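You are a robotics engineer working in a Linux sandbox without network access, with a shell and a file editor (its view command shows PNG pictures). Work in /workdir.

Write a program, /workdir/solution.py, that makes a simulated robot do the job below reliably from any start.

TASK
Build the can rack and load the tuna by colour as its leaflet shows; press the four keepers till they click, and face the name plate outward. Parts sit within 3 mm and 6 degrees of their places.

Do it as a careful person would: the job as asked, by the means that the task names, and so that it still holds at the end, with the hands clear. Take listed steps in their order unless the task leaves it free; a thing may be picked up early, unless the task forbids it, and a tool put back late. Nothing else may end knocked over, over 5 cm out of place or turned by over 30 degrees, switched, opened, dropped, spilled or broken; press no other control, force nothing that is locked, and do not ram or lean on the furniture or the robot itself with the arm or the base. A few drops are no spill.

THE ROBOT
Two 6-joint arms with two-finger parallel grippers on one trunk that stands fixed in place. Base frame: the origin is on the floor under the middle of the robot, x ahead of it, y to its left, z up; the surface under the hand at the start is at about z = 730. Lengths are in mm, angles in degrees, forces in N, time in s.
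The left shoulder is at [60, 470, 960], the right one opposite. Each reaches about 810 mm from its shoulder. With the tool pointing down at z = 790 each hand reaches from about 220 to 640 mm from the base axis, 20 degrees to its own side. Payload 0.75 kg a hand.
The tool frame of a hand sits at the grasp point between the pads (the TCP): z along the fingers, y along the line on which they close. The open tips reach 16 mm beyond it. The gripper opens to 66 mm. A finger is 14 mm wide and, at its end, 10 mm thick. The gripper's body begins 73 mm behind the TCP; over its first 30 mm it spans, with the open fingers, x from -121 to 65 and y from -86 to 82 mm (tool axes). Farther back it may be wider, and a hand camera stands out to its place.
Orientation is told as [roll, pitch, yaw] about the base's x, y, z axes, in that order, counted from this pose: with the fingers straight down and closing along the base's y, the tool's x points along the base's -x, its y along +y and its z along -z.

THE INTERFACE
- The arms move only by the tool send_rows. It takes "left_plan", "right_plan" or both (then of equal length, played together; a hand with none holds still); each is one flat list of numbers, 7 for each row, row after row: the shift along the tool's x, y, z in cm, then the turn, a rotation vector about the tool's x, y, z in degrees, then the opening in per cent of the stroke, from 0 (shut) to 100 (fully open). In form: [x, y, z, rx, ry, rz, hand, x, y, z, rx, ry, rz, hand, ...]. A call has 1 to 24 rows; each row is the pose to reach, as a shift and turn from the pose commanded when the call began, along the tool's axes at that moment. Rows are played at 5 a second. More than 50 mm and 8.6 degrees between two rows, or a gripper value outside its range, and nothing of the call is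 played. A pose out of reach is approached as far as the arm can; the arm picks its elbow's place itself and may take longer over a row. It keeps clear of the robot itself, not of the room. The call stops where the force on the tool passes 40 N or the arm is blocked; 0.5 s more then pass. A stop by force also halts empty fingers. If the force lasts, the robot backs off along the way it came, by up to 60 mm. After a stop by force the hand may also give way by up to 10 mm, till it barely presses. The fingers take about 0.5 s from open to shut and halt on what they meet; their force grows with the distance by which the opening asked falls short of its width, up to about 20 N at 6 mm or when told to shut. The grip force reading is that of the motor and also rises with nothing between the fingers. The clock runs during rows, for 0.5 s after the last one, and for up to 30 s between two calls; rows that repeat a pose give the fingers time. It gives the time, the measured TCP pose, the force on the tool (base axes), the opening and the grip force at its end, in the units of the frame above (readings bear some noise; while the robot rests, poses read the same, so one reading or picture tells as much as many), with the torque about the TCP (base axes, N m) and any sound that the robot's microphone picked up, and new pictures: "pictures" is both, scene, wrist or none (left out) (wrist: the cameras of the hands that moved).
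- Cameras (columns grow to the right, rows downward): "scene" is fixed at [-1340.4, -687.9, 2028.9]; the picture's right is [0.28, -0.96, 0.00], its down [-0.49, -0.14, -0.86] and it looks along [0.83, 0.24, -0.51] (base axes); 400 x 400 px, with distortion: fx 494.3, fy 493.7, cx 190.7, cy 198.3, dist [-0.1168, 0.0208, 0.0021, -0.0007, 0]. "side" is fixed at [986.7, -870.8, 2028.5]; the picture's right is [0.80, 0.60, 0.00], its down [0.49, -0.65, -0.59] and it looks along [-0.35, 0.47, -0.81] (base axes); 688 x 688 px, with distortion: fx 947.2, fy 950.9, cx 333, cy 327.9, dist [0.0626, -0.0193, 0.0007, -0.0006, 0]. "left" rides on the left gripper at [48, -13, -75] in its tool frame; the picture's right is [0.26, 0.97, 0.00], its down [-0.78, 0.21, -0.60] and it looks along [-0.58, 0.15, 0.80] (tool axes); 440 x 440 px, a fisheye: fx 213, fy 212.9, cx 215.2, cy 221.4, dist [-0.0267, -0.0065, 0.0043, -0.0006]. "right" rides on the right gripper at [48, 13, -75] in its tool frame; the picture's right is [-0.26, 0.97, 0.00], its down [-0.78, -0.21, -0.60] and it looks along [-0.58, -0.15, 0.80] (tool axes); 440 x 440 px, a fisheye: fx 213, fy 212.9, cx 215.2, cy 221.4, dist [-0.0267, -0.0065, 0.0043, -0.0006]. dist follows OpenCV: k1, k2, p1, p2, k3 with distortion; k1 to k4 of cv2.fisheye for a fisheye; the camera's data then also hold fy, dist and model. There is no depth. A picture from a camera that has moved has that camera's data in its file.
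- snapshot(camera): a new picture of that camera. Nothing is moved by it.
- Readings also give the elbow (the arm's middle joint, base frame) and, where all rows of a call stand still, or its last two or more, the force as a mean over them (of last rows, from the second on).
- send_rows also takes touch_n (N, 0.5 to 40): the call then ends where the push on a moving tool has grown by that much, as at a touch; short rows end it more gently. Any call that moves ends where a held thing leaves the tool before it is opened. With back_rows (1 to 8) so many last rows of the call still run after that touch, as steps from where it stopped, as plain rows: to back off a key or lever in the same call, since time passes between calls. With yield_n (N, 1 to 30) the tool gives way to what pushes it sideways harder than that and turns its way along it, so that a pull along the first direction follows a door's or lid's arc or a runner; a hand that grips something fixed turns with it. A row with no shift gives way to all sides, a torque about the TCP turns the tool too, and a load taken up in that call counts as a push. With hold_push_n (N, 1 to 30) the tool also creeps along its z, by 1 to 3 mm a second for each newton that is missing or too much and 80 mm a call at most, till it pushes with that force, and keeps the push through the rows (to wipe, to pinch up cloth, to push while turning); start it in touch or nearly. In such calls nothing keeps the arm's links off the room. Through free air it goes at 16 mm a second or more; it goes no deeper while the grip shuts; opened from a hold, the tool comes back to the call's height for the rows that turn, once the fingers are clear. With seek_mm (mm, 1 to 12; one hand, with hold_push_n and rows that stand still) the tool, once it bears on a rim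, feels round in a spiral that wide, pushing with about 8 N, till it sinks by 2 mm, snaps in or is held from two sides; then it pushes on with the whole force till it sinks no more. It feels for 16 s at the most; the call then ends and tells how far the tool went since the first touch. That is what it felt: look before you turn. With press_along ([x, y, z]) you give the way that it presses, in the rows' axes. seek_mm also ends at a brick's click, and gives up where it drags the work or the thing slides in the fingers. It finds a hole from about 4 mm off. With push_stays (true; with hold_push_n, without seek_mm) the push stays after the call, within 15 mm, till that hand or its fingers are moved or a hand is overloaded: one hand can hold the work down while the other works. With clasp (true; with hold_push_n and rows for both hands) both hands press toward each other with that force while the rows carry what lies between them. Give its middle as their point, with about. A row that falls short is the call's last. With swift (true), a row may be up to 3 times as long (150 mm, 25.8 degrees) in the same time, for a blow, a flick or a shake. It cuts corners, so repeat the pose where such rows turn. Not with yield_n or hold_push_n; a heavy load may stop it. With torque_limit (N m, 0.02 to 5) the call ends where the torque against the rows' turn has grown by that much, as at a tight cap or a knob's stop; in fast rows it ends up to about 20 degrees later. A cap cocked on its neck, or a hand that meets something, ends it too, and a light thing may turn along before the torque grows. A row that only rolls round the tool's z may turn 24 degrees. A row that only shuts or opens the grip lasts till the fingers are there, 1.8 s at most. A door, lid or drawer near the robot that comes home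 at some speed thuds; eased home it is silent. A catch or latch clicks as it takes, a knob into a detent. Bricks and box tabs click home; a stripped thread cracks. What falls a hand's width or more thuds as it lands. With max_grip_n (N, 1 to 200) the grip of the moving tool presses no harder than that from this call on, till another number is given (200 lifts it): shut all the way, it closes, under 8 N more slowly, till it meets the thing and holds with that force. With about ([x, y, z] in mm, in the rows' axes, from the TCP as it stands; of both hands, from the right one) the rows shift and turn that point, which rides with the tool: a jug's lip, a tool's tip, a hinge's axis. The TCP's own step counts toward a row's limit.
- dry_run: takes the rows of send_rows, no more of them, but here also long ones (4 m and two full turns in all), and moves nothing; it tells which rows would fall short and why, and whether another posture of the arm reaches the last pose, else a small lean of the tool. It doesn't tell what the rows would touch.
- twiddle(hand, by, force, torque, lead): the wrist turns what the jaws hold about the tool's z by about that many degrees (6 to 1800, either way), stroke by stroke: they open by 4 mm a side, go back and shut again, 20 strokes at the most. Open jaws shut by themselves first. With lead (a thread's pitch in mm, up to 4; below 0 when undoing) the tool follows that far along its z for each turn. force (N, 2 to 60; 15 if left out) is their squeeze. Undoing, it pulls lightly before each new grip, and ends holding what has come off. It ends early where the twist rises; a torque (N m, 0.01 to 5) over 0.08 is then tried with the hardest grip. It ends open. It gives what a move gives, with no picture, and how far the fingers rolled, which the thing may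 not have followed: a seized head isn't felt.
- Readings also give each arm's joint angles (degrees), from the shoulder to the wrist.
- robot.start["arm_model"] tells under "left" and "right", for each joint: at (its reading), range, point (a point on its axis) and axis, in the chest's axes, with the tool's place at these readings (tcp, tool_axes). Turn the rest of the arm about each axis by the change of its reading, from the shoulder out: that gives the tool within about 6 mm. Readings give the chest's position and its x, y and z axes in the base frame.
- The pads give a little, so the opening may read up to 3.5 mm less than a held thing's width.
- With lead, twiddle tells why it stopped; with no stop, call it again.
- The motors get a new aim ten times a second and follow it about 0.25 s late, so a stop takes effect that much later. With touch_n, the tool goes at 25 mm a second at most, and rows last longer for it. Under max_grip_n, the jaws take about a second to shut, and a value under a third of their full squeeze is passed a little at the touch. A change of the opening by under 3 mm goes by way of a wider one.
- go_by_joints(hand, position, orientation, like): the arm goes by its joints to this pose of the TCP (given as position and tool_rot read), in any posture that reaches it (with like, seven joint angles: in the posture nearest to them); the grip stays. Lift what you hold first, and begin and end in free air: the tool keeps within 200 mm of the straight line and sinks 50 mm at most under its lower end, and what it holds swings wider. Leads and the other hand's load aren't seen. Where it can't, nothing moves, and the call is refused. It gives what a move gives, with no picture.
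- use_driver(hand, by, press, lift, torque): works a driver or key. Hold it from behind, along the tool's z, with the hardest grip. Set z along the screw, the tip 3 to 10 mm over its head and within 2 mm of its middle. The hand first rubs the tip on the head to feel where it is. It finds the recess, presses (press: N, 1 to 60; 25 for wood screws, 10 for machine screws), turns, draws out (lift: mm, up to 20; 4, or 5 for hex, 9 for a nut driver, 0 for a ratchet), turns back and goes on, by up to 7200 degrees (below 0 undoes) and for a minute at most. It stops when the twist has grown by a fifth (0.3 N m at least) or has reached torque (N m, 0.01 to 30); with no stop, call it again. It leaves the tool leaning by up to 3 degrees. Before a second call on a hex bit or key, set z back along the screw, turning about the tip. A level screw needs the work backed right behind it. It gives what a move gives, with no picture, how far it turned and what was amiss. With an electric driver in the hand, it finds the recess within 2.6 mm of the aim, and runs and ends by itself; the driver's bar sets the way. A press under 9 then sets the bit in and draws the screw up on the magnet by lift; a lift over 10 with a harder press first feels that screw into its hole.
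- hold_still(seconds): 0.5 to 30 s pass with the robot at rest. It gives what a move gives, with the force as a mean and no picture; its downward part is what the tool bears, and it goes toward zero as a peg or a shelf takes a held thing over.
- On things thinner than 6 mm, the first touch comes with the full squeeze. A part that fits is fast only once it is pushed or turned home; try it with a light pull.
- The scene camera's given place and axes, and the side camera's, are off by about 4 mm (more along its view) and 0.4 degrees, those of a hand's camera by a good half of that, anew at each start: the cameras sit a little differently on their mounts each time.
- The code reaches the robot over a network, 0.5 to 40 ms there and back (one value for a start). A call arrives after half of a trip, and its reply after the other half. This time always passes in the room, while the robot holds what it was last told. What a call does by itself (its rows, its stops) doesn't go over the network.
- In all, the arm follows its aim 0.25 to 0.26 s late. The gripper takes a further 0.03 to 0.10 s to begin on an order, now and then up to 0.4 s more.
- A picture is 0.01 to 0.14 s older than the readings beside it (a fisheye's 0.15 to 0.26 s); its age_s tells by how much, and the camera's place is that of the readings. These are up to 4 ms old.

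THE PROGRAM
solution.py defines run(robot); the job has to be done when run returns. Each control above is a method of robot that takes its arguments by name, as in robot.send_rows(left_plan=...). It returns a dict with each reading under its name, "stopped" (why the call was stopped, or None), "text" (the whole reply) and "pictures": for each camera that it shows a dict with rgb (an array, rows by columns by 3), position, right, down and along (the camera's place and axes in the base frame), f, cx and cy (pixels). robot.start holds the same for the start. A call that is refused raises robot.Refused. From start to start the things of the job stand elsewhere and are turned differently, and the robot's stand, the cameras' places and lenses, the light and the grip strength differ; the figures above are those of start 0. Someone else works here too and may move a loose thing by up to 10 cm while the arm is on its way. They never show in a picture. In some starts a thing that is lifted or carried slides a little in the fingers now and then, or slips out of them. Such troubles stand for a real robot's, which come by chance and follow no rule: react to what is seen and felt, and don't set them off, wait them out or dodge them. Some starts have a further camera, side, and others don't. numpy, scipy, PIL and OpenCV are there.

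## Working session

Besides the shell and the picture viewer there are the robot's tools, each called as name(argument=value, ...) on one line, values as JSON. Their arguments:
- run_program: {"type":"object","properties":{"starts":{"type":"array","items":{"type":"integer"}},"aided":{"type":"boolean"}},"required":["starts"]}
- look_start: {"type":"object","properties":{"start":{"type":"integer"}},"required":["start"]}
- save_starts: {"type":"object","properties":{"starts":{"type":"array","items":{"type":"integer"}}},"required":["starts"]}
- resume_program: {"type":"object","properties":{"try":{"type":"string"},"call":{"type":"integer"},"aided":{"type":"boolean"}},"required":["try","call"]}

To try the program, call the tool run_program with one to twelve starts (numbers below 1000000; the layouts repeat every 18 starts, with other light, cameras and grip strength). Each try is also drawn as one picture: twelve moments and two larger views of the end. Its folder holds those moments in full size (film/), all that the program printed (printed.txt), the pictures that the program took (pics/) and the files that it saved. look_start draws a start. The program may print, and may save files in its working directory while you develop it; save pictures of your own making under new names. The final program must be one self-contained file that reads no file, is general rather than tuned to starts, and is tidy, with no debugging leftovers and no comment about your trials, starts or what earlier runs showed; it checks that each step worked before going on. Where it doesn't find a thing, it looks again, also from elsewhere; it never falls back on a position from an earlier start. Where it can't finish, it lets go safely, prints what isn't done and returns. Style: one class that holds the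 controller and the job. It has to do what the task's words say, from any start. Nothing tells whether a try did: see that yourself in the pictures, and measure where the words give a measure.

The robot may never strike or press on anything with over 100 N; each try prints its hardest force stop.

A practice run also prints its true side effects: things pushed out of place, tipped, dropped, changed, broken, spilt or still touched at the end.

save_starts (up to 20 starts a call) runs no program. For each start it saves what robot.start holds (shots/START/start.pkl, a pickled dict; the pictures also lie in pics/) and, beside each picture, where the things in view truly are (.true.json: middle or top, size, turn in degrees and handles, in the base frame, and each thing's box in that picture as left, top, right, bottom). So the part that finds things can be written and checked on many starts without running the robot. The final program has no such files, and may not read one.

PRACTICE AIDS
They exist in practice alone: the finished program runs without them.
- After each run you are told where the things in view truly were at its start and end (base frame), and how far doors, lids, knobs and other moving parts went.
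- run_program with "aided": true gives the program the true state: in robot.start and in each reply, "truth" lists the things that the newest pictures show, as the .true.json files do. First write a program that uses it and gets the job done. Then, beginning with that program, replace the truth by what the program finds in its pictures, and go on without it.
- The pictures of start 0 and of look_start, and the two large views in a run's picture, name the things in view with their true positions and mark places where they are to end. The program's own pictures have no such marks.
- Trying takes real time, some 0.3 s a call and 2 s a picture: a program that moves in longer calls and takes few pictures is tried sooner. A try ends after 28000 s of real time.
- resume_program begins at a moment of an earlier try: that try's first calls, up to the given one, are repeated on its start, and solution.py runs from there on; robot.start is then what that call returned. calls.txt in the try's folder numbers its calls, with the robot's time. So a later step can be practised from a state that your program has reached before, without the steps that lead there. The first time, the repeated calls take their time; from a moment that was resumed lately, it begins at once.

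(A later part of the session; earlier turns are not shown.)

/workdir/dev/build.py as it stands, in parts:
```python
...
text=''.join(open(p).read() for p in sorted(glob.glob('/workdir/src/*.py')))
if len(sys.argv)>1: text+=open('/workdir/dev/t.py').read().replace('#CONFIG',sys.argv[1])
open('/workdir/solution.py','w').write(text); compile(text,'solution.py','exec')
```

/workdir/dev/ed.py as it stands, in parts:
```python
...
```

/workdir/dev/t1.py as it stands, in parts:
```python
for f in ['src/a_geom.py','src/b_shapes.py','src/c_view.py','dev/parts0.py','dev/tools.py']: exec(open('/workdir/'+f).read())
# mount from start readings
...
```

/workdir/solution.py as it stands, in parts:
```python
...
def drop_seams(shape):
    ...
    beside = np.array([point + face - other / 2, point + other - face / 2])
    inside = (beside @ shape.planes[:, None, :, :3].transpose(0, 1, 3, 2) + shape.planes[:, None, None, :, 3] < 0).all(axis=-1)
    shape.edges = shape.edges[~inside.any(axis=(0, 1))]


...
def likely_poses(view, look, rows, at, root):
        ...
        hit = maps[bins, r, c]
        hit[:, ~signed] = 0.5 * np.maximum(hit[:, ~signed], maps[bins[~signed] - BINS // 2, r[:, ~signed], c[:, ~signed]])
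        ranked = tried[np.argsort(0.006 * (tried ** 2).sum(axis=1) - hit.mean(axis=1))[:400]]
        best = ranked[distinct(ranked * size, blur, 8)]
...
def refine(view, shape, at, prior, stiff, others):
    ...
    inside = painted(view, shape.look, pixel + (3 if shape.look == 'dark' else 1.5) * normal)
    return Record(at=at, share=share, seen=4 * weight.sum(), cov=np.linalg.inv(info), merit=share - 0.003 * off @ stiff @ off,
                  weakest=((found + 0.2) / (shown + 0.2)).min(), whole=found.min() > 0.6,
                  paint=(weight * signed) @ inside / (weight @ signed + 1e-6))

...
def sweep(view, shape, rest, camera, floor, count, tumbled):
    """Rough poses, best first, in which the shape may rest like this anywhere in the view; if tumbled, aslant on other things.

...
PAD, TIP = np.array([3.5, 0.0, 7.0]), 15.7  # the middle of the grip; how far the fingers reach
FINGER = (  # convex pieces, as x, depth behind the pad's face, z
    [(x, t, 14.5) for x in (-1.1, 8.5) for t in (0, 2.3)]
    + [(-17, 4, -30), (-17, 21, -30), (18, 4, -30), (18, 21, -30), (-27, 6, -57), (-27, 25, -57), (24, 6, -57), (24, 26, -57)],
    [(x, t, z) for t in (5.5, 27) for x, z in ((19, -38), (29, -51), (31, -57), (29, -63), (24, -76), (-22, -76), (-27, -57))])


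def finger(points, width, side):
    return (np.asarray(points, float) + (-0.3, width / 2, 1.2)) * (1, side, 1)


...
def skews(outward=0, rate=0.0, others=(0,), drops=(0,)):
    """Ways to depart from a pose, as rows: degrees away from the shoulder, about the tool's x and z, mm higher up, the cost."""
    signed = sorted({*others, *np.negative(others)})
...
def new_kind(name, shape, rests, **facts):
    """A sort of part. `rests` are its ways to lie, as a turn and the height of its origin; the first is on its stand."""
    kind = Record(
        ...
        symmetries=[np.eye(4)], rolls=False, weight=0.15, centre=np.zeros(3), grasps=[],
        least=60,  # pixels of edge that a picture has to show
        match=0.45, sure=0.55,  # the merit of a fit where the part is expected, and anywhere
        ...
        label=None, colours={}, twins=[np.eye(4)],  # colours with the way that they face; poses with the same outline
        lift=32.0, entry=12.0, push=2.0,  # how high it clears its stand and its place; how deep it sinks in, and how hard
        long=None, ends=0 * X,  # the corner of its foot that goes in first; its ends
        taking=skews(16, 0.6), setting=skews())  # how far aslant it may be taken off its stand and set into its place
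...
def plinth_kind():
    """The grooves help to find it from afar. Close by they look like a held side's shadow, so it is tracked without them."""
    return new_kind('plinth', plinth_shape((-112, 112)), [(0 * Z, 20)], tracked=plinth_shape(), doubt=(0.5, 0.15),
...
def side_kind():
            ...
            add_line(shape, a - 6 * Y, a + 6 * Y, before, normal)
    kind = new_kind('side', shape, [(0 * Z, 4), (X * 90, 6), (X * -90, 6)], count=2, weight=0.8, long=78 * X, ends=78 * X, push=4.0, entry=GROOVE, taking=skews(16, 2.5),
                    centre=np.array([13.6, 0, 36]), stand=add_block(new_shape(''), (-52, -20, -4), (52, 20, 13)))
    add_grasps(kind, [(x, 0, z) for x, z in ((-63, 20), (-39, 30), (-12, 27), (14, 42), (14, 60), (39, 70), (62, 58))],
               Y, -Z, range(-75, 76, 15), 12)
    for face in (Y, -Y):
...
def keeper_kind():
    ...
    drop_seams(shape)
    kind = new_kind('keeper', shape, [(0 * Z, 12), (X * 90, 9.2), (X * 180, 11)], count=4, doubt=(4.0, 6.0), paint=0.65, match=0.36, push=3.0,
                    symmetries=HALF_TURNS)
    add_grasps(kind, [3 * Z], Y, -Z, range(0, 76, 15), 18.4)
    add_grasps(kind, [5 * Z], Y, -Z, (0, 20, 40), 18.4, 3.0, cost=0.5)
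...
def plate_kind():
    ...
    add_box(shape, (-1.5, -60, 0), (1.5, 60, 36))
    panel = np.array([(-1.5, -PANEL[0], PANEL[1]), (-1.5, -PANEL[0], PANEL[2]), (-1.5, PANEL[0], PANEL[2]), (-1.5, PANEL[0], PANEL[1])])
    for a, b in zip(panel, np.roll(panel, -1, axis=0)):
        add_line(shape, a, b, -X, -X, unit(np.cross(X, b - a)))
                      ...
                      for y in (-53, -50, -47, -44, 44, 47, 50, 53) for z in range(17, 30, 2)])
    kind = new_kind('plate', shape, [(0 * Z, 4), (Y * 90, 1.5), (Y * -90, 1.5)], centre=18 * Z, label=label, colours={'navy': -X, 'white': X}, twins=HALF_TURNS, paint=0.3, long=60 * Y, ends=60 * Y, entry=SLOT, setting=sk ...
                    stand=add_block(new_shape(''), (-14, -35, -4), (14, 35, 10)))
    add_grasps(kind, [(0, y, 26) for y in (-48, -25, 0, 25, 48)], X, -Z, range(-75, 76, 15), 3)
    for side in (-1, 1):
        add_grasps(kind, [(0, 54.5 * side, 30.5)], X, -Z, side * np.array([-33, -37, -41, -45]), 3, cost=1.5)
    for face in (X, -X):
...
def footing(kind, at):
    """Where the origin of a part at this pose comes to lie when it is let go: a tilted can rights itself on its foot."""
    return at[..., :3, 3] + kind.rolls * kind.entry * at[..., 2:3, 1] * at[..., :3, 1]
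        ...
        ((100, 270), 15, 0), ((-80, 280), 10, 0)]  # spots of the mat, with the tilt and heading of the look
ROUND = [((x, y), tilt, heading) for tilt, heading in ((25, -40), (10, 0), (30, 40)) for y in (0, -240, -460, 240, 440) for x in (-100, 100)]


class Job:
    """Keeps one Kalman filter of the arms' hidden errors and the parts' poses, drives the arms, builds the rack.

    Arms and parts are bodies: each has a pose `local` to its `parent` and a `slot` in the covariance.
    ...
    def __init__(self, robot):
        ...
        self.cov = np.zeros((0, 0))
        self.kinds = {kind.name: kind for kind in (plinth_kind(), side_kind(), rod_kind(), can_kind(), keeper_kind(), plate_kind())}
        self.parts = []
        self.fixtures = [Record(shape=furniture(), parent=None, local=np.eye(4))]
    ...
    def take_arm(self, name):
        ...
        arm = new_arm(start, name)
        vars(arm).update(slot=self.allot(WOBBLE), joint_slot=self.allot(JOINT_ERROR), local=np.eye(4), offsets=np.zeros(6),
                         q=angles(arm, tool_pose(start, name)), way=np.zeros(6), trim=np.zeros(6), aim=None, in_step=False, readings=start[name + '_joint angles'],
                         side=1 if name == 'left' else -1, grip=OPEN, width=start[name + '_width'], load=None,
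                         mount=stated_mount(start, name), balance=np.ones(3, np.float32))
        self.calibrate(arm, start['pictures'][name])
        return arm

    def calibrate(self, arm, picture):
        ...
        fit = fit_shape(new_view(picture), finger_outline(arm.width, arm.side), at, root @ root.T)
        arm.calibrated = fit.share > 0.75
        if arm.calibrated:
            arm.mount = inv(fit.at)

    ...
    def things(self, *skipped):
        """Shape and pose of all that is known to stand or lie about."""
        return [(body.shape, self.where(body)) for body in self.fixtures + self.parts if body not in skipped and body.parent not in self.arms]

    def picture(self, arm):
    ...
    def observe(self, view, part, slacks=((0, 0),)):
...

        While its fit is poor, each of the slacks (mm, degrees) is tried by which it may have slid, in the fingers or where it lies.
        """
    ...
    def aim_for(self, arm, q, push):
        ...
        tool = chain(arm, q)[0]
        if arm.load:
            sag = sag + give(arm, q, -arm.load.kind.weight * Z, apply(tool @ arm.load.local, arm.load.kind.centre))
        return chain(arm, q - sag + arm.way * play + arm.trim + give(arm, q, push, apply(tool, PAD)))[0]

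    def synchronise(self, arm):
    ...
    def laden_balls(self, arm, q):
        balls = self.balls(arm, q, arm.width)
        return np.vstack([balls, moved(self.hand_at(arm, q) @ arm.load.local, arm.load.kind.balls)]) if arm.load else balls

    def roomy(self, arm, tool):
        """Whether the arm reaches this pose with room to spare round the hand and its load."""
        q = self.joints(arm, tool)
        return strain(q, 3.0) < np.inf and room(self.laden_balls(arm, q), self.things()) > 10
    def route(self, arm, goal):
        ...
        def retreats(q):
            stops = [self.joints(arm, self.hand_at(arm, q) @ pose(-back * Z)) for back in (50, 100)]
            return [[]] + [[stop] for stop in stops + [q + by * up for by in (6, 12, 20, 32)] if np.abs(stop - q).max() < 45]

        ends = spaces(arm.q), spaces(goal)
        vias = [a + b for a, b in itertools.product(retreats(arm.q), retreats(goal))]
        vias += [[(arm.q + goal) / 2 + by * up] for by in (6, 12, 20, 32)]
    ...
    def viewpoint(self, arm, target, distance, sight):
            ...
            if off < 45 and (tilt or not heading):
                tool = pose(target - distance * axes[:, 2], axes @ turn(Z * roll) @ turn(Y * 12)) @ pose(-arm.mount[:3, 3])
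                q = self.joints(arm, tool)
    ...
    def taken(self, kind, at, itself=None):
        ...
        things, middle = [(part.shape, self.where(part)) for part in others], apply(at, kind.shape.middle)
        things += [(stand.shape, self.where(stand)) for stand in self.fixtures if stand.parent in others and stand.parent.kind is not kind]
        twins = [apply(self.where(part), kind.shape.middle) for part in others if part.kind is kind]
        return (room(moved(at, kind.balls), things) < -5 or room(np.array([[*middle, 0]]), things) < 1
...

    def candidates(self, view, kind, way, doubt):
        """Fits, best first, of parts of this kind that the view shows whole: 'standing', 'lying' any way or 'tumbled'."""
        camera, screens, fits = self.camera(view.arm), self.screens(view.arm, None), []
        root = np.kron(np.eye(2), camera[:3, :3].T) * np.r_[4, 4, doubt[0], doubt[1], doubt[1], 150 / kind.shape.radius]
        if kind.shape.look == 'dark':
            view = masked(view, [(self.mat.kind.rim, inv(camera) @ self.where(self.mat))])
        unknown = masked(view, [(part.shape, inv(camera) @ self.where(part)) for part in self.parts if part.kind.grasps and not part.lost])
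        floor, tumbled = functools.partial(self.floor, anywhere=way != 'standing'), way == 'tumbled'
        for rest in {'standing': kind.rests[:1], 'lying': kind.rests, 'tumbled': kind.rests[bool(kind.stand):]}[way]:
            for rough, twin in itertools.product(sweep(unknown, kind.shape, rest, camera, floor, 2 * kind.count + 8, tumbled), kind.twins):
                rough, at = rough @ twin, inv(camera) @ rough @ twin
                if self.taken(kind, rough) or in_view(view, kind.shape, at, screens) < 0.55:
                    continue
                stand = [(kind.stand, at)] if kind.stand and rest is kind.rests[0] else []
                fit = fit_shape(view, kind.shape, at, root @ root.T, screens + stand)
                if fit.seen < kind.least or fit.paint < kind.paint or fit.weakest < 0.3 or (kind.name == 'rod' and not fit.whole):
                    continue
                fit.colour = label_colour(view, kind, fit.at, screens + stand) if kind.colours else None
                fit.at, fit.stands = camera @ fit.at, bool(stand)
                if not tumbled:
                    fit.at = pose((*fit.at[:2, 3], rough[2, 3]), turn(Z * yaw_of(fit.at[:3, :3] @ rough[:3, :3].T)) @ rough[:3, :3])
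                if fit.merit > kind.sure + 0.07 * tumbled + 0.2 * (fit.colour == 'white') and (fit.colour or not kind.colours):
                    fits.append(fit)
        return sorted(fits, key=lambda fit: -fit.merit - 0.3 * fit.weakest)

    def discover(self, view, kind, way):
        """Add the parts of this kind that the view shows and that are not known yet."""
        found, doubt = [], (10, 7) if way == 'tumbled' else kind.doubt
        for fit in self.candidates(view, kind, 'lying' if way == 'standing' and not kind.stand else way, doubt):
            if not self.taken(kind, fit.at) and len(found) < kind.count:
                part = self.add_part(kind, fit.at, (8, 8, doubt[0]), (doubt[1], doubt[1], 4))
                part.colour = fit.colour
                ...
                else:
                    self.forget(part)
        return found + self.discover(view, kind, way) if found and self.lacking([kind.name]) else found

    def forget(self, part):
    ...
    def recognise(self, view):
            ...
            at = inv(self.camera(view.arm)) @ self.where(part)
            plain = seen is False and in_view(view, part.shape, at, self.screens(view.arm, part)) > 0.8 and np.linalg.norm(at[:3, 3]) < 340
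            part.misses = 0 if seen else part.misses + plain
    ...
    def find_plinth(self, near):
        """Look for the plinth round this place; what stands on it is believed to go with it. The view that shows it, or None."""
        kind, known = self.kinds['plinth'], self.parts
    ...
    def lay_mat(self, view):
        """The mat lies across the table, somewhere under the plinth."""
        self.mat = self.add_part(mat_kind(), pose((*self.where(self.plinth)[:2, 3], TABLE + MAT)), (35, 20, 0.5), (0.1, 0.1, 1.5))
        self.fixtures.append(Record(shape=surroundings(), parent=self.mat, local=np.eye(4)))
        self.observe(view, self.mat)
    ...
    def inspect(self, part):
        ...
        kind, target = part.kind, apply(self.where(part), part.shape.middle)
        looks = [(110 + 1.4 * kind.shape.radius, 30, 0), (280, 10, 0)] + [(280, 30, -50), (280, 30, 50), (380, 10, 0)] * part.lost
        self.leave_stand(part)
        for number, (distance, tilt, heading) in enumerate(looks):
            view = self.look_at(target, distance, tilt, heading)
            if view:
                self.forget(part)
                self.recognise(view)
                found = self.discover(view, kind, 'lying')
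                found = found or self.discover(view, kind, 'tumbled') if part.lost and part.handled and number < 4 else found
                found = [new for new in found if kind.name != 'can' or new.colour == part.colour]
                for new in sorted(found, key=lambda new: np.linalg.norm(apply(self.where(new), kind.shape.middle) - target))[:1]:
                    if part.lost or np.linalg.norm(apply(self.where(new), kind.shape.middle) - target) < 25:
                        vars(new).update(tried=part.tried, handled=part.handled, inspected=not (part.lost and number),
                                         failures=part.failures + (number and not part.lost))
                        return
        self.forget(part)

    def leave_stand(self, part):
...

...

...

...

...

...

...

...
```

```bash
cd /workdir; cat > /tmp/tidy.py <<'E'
import sys; sys.path.insert(0,'/workdir/dev')
from ed import *
s=open('/workdir/src/a_geom.py').read()
open('/workdir/src/a_geom.py','w').write('''"""Builds the can rack with two arms and loads it with tuna, in the order of its leaflet.

The parts are found and tracked by fitting their edges in the pictures of the hands' cameras. For each place a search
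picks the arm, the grasp and any passes from hand to hand. Every grip and every seating is checked by sight, by the
fingers' opening or by the keeper's click; a part that has slipped or been moved is looked for again.
"""

'''+s)
span('b_shapes',"    inside = (beside @","    shape.edges = shape.edges[~inside","""    heights = beside @ shape.planes[:, None, :, :3].transpose(0, 1, 3, 2) + shape.planes[:, None, None, :, 3]
    inside = (heights < 0).all(axis=-1)
""")
span('c_view',"    return Record(at=at, share=share, seen=4","                  paint=(weight","""    return Record(at=at, cov=np.linalg.inv(info), share=share, merit=share - 0.003 * off @ stiff @ off,
                  seen=4 * weight.sum(), weakest=((found + 0.2) / (shown + 0.2)).min(), whole=found.min() > 0.6,
""")
sub('c_view',"""        hit[:, ~signed] = 0.5 * np.maximum(hit[:, ~signed], maps[bins[~signed] - BINS // 2, r[:, ~signed], c[:, ~signed]])
""","""        reversed_hit = maps[bins[~signed] - BINS // 2, r[:, ~signed], c[:, ~signed]]
        hit[:, ~signed] = 0.5 * np.maximum(hit[:, ~signed], reversed_hit)
""")
sub('c_view',"""may rest like this anywhere in the view; if tumbled, aslant on other things.""","""may rest like this in the view; if tumbled, aslant on other things.""")
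span('e_hand',"FINGER = (","\n\ndef finger(","""FINGER = (  # convex pieces, as x, depth behind the pad's face, z
    [(x, t, 14.5) for x in (-1.1, 8.5) for t in (0, 2.3)]
    + [(x, t, -30) for x in (-17, 18) for t in (4, 21)]
    + [(-27, 6, -57), (-27, 25, -57), (24, 6, -57), (24, 26, -57)],
    [(x, t, z) for t in (5.5, 27)
     for x, z in ((19, -38), (29, -51), (31, -57), (29, -63), (24, -76), (-22, -76), (-27, -57))])
""")
sub('f_parts','''"""Ways to depart from a pose, as rows: degrees away from the shoulder, about the tool's x and z, mm higher up, the cost."""''',
'''"""Ways to depart from a pose. Rows: degrees away from the shoulder, about the tool's x and z; mm higher; cost."""''')
span('f_parts','    """A sort of part.','        least=60,','''    """A sort of part. `rests` are its ways to lie, as a turn and its origin's height; the first is on its stand."""
    kind = Record(
        name=name, shape=shape, tracked=shape, rests=[pose(Z * height, turn(by)) for by, height in rests],
        count=1, stand=None, symmetries=[np.eye(4)], rolls=False, weight=0.15, centre=np.zeros(3), grasps=[],
''')
sub('f_parts',"""        lift=32.0, entry=12.0, push=2.0,  # how high it clears its stand and its place; how deep it sinks in, and how hard
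""","""        lift=32.0,  # the height at which it clears its stand and its place
        entry=12.0, push=2.0,  # how deep it sinks into its place, and how hard it is pushed
""")
sub('f_parts','''"""The grooves help to find it from afar. Close by they look like a held side's shadow, so it is tracked without them."""''',
'''"""The grooves help to find it. Close by they look like a held side's shadow, so it is tracked without them."""''')
sub('f_parts','''"""Where the origin of a part at this pose comes to lie when it is let go: a tilted can rights itself on its foot."""''',
'''"""Where the origin of a part at this pose comes to lie once let go: a tilted can rights itself on its foot."""''')
span('f_parts',"    kind = new_kind('side'","    add_grasps(kind, [(x, 0, z)","""    kind = new_kind('side', shape, [(0 * Z, 4), (X * 90, 6), (X * -90, 6)], count=2, weight=0.8,
                    centre=np.array([13.6, 0, 36]), long=78 * X, ends=78 * X, push=4.0, entry=GROOVE,
                    taking=skews(16, 2.5), stand=add_block(new_shape(''), (-52, -20, -4), (52, 20, 13)))
""")
span('f_parts',"    kind = new_kind('keeper'","    add_grasps(kind, [3 * Z]","""    kind = new_kind('keeper', shape, [(0 * Z, 12), (X * 90, 9.2), (X * 180, 11)], count=4, symmetries=HALF_TURNS,
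                    doubt=(4.0, 6.0), paint=0.65, match=0.36, push=3.0)
""")
span('f_parts',"    panel = np.array([","    for a, b in zip(panel","""    half, low, high = PANEL
    panel = np.array([(-1.5, -half, low), (-1.5, -half, high), (-1.5, half, high), (-1.5, half, low)])
""")
span('f_parts',"    kind = new_kind('plate'","    add_grasps(kind, [(0, y, 26)","""    kind = new_kind('plate', shape, [(0 * Z, 4), (Y * 90, 1.5), (Y * -90, 1.5)], centre=18 * Z,
                    label=label, colours={'navy': -X, 'white': X}, twins=HALF_TURNS, paint=0.3,
                    long=60 * Y, ends=60 * Y, entry=SLOT, setting=skews(drops=(0, 5)),
                    stand=add_block(new_shape(''), (-14, -35, -4), (14, 35, 10)))
""")
span('j1_belief',"ROUND = [","\n\nclass Job","""ROUND = [((x, y), tilt, heading) for tilt, heading in ((25, -40), (10, 0), (30, 40))
         for y in (0, -240, -460, 240, 440) for x in (-100, 100)]
""")
span('j1_belief',"        self.kinds = {","        self.parts = []","""        kinds = plinth_kind(), side_kind(), rod_kind(), can_kind(), keeper_kind(), plate_kind()
        self.kinds = {kind.name: kind for kind in kinds}
""")
span('j1_belief',"        vars(arm).update(slot","        self.calibrate(arm","""        vars(arm).update(
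            slot=self.allot(WOBBLE), local=np.eye(4), joint_slot=self.allot(JOINT_ERROR), offsets=np.zeros(6),
            q=angles(arm, tool_pose(start, name)), readings=start[name + '_joint angles'],
            way=np.zeros(6), trim=np.zeros(6), aim=None, in_step=False,
            side=1 if name == 'left' else -1, grip=OPEN, width=start[name + '_width'], load=None,
            mount=stated_mount(start, name), balance=np.ones(3, np.float32))
""")
sub('j1_belief',"""        arm.calibrated = fit.share > 0.75
        if arm.calibrated:
""","""        if fit.share > 0.75:
""")
sub('j1_belief',"""        return [(body.shape, self.where(body))
                for body in self.fixtures + self.parts if body""","""        return [(body.shape, self.where(body)) for body in self.fixtures + self.parts
                if body""")
sub('j1_belief',"While its fit is poor, each of the slacks (mm, degrees) is tried by which it may have slid, in the fingers or where it lies.",
"While its fit is poor, the next of the slacks (mm, degrees) is tried by which it may have slid.")
span('j2_drive',"        return np.vstack([balls, moved(self.hand_at(arm, q)","\n    def roomy","""        if arm.load:
            balls = np.vstack([balls, moved(self.hand_at(arm, q) @ arm.load.local, arm.load.kind.balls)])
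        return balls
""")
span('j2_drive',"            return [[]] + [[stop]","\n        ends = spaces","""            stops += [q + by * up for by in (6, 12, 20, 32)]
            return [[]] + [[stop] for stop in stops if np.abs(stop - q).max() < 45]
""")
span('j3_find',"                tool = pose(target - distance","                q = self.joints(arm, tool)","""                eye = pose(target - distance * axes[:, 2], axes @ turn(Z * roll) @ turn(Y * 12))
                tool = eye @ pose(-arm.mount[:3, 3])
""")
sub('j3_find',"""        things += [(stand.shape, self.where(stand))
                   for stand in self.fixtures if""","""        things += [(stand.shape, self.where(stand)) for stand in self.fixtures
                   if""")
span('j3_find',"    def candidates(","    def discover(",'''    def candidates(self, view, kind, way, doubt):
        """Fits, best first, of parts of this kind that the view shows 'standing', 'lying' any way or 'tumbled'."""
        camera, screens, fits = self.camera(view.arm), self.screens(view.arm, None), []
        root = np.kron(np.eye(2), camera[:3, :3].T) * np.r_[4, 4, doubt[0], doubt[1], doubt[1], 150 / kind.shape.radius]
        if kind.shape.look == 'dark':
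            view = masked(view, [(self.mat.kind.rim, inv(camera) @ self.where(self.mat))])
        known = [part for part in self.parts if part.kind.grasps and not part.lost]
        unknown = masked(view, [(part.shape, inv(camera) @ self.where(part)) for part in known])
        floor, tumbled = functools.partial(self.floor, anywhere=way != 'standing'), way == 'tumbled'
        for rest in {'standing': kind.rests[:1], 'lying': kind.rests, 'tumbled': kind.rests[bool(kind.stand):]}[way]:
            roughs = sweep(unknown, kind.shape, rest, camera, floor, 2 * kind.count + 8, tumbled)
            for rough in (rough @ twin for rough in roughs for twin in kind.twins):
                at = inv(camera) @ rough
                if self.taken(kind, rough) or in_view(view, kind.shape, at, screens) < 0.55:
                    continue
                stand = [(kind.stand, at)] if kind.stand and rest is kind.rests[0] else []
                fit = fit_shape(view, kind.shape, at, root @ root.T, screens + stand)
                if (fit.seen < kind.least or fit.paint < kind.paint or fit.weakest < 0.3
                        or (kind.name == 'rod' and not fit.whole)):
                    continue
                fit.colour = label_colour(view, kind, fit.at, screens + stand) if kind.colours else None
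                fit.at, fit.stands = camera @ fit.at, bool(stand)
                if not tumbled:
                    turned = turn(Z * yaw_of(fit.at[:3, :3] @ rough[:3, :3].T))
                    fit.at = pose((*fit.at[:2, 3], rough[2, 3]), turned @ rough[:3, :3])
                needed = kind.sure + 0.07 * tumbled + 0.2 * (fit.colour == 'white')
                if fit.merit > needed and (fit.colour or not kind.colours):
                    fits.append(fit)
        return sorted(fits, key=lambda fit: -fit.merit - 0.3 * fit.weakest)

''')
span('j3_find',"            plain = seen is False","                self.forget(part)\n\n    def find_plinth","""            plain = (seen is False and np.linalg.norm(at[:3, 3]) < 340
                     and in_view(view, part.shape, at, self.screens(view.arm, part)) > 0.8)
            part.misses = 0 if seen else part.misses + plain
            loose = not (part.place or part.lost or part.parent in self.arms or part in (self.plinth, self.mat))
            if loose and part.misses >= 2:
""")
sub('j3_find','''"""Look for the plinth round this place; what stands on it is believed to go with it. The view that shows it, or None."""''',
'''"""Look for the plinth round this place; what stands on it goes with it. The view that shows it, or None."""''')
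span('j3_find',"        self.mat = self.add_part(mat_kind()","        self.fixtures.append(Record(shape=surr","""        under = pose((*self.where(self.plinth)[:2, 3], TABLE + MAT))
        self.mat = self.add_part(mat_kind(), under, (35, 20, 0.5), (0.1, 0.1, 1.5))
""")
span('j3_find',"        looks = [(110 + 1.4","    def leave_stand(",'''        looks = [(110 + 1.4 * kind.shape.radius, 30, 0), (280, 10, 0)]
        looks += [(280, 30, -50), (280, 30, 50), (380, 10, 0)] * part.lost

        def away(new):
            return np.linalg.norm(apply(self.where(new), kind.shape.middle) - target)

        self.leave_stand(part)
        for number, (distance, tilt, heading) in enumerate(looks):
            view = self.look_at(target, distance, tilt, heading)
            if view:
                self.forget(part)
                self.recognise(view)
                found = self.discover(view, kind, 'lying')
                if not found and part.lost and part.handled and number < 4:
                    found = self.discover(view, kind, 'tumbled')
                new = min((new for new in found if kind.name != 'can' or new.colour == part.colour),
                          key=away, default=None)
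                if new and (part.lost or away(new) < 25):
                    vars(new).update(tried=part.tried, handled=part.handled, inspected=not (part.lost and number),
                                     failures=part.failures + (number and not part.lost))
                    return
        self.forget(part)

''')
sub('j4_plan',"""        costs = strain(qs, lenience + np.array([0, 2, 2])).max(axis=-1) + 0.002 * np.abs(qs[..., 0, :] - arm.q).max(axis=-1)
        costs += skews[:, 4] + 1 + tools[..., 2, 2]
""","""        costs = strain(qs, lenience + np.array([0, 2, 2])).max(axis=-1)
        costs += 0.002 * np.abs(qs[..., 0, :] - arm.q).max(axis=-1) + skews[:, 4] + 1 + tools[..., 2, 2]
""")
span('j4_plan',"                        best = Record(cost=total","            found += [best]","""                        best = Record(cost=total, arm=arm, part=part, grasp=grasp, symmetry=kind.symmetries[k[0]],
                                      play=play, tool=inv(at) @ tool[k], drop=skews[k[1], 3])
""")
sub('j4_plan','''"""How much wider than the width the hand can be opened at these postures; the room that is left; the hand's balls."""''',
'''"""How much wider than the width the hand can open at these postures; the room left; the hand's balls."""''')
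span('j4_plan',"        held, best = moved(given","        taking = np.vstack","""        held = moved(given.tool, np.vstack([hand_balls(round(given.width + play)) for play in (0, 12)]))
""")
sub('j4_plan',"        for n in np.argsort(costs.min(axis=0)):","        best = Record(cost=np.inf)\n        for n in np.argsort(costs.min(axis=0)):")
span('j4_plan',"            starts = [start for part in parts","            for start in starts:\n                tried","""            starts = []
            for loose, arm in itertools.product(parts, self.arms):
                slants = kind.taking if loose in stood else LOOSE
                starts += self.stations(arm, loose, self.where(loose), kind.grasps, slants, lenience)
""")
span('j4_plan',"            heapq.heappush(queue, (sum(step.cost for step in chain) + PASS","\n        for start in starts:\n            enqueue","""            cost = sum(step.cost for step in chain) + PASS * pending + hope
            heapq.heappush(queue, (cost, next(order), chain, arm, grasp, pending))
""")
span('j5_skills',"        self.believe(part, arm, hand @ squared","        arm.load, part.width","""        held = hand @ squared(inv(hand) @ at, grasp.tool)
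        self.believe(part, arm, held, (1.5, 0.4, 1.5), (1, 2, 1), hand @ pose(PAD))
""")
span('j5_skills',"            return self.travel(arm, self.peek","\n        if not hovering()","""            if place.name == 'side':
                hover = self.peek(arm, place, hover)
            return self.travel(arm, hover) and self.holds(arm, *marks)
""")
span('j5_skills',"            sunk = self.height(part, place)","            if self.clicks > clicks or (sunk","""            sunk = self.height(part, place) < min(3 + step.drop + 1.5 * attempt, 8)
            centred = abs(aside) < 1.1 + 0.25 * attempt
""")
sub('j5_skills',"(sunk and place.name != 'keeper')","(sunk and centred and place.name != 'keeper')")
sub('j5_skills','''"""Straight over its groove a side hides the plinth's edge. A tool pose beside that one which leaves it in view."""''',
'''"""Straight over its groove a side hides the plinth's edge. A tool pose nearby that leaves it in view."""''')
span('j5_skills',"        return (view and self.observe(view, self.plinth)","\n    def seat(","""        there = view and self.observe(view, self.plinth) and self.plinth.share > 0.55
        return there or self.find_plinth(middle) is not None
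""")
span('j5_skills',"        spots = sorted(self.mat.kind.spots[::3]","        ats = (mat @","""        here = self.where(part)[:3, 3]
        spots = sorted(self.mat.kind.spots[::3], key=lambda spot: np.linalg.norm(apply(mat, spot) - here))
""")
sub('j5_skills',"""                if self.travel(arm, shifted(at, (kind.lift + 5) * Z) @ step.tool) and self.seat(arm, [stop @ step.tool for stop in way], 1.0):
""","""                if (self.travel(arm, shifted(at, (kind.lift + 5) * Z) @ step.tool)
                        and self.seat(arm, [stop @ step.tool for stop in way], 1.0)):
""")
span('j5_skills',"        return (np.abs(shift) < (3.5","\n    def judge(","""        along = 1.9 + leeway if place.name == 'can' else 2.8
        return (np.abs(shift) < (3.5, along, 3.5)).all() and np.linalg.norm(angle) < 5
""")
span('j6_job',"        return [part for part in parts\n","\n    def fetch(","""        held = [part for part in parts if part.parent in self.arms]
        return held or [part for part in parts if not part.place and part.failures < 9]
""")
sub('j6_job','''"""Look at the rack from both sides; a part that was seen amiss and never in its place is counted as not done."""''',
'''"""Look at the rack from both sides; a part that is seen amiss and never in its place is judged anew."""''')
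E
python /tmp/tidy.py && python dev/build.py && awk 'length>120{print FILENAME":"FNR":"$0}' src/*.py; grep -rn "calibrated" src dev/t.py | head; python - <<'E'
# unused names
import ast,re
t=open('/workdir/solution.py').read(); m=ast.parse(t)
names=[n.name for n in ast.walk(m) if isinstance(n,ast.FunctionDef)]+[x.id for n in m.body if isinstance(n,ast.Assign) for x in ast.walk(n.targets[0]) if isinstance(x,ast.Name)]
print([n for n in set(names) if len(re.findall(r'\b'+n+r'\b',t))<2])
attrs={k.arg for n in ast.walk(m) if isinstance(n,ast.Call) for k in n.keywords if k.arg}
print([a for a in attrs if not re.search(r'\.'+a+r'\b',t)])
print(len(t.splitlines()))
E
```

```text
['run', '__init__']
['axis', 'keepdims', 'size', 'position', 'default', 'deg', 'p', 'drops', 'hand', 'axes', 'orientation', 'like', 'borderMode', 'key', 'onlooker', 'yaw', 'anywhere']
2040
```

```bash
cd /workdir && ls && ls dev && wc -l src/* solution.py
```

```text
dev
old
pics
runs
shots
solution.py
src
start0
v
b1.py
b2.py
base.py
build.py
calib.py
cam.py
cand.py
ce.py
e7.py
e8.py
e9.py
ed.py
ex.py
f1.py
f2.py
f3.py
f4.py
g1.py
h1.py
h2.py
hid2.pkl
hidden.pkl
jv.py
k1.py
k2.py
kb.py
kb.sh
kb2.py
kcases.pkl
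ke.py
kf.py
kin.py
kv.py
lag.py
lag2.py
lag3.py
lg.py
lib.py
m1.py
m2.py
mock.py
mont.py
mounts.pkl
ob.py
p1.py
p2.py
p3.py
p3.sh
parts0.py
poses.pkl
poses2.pkl
rec.py
rect.py
s1.py
s1803_10.pkl
s1821_10.pkl
s2.py
s3.py
s4.py
s5.py
s6.py
s7.py
st.py
state.py
t.py
t1.py
t2.py
t3.py
t4.py
te.py
tools.py
u1.py
u10.py
u11.py
u12.py
u13.py
u14.py
u15.py
u16.py
u17.py
u18.py
u19.py
u2.py
u20.py
u21.py
u22.py
u23.py
u24.py
u3.py
u4.py
u5.py
u6.py
u7.py
u8.py
u9.py
va.py
vis0.py
vo.py
world.py
wrap.py
    98 src/a_geom.py
   129 src/b_shapes.py
   328 src/c_view.py
    95 src/d_arm.py
    75 src/e_hand.py
   272 src/f_parts.py
   184 src/j1_belief.py
   173 src/j2_drive.py
   191 src/j3_find.py
   140 src/j4_plan.py
   250 src/j5_skills.py
   105 src/j6_job.py
  2040 solution.py
  4080 total
```

```bash
cd /workdir && (time python dev/m2.py 3 2>&1 | tail -30)
```

```text
si 1 si 1 ro 1 ro 1 ro 1 ro 1 ke 1 ke 1 ke 1 ke 1 pl 1 ca 1 ca 1 ca 1 ca 1 ca 1 ca 1 ca 1 ca 1 The rack is built and loaded.
294 186 660.1999999999991 288.622988929
real	4m56.567s
user	4m45.034s
sys	0m3.824s
```

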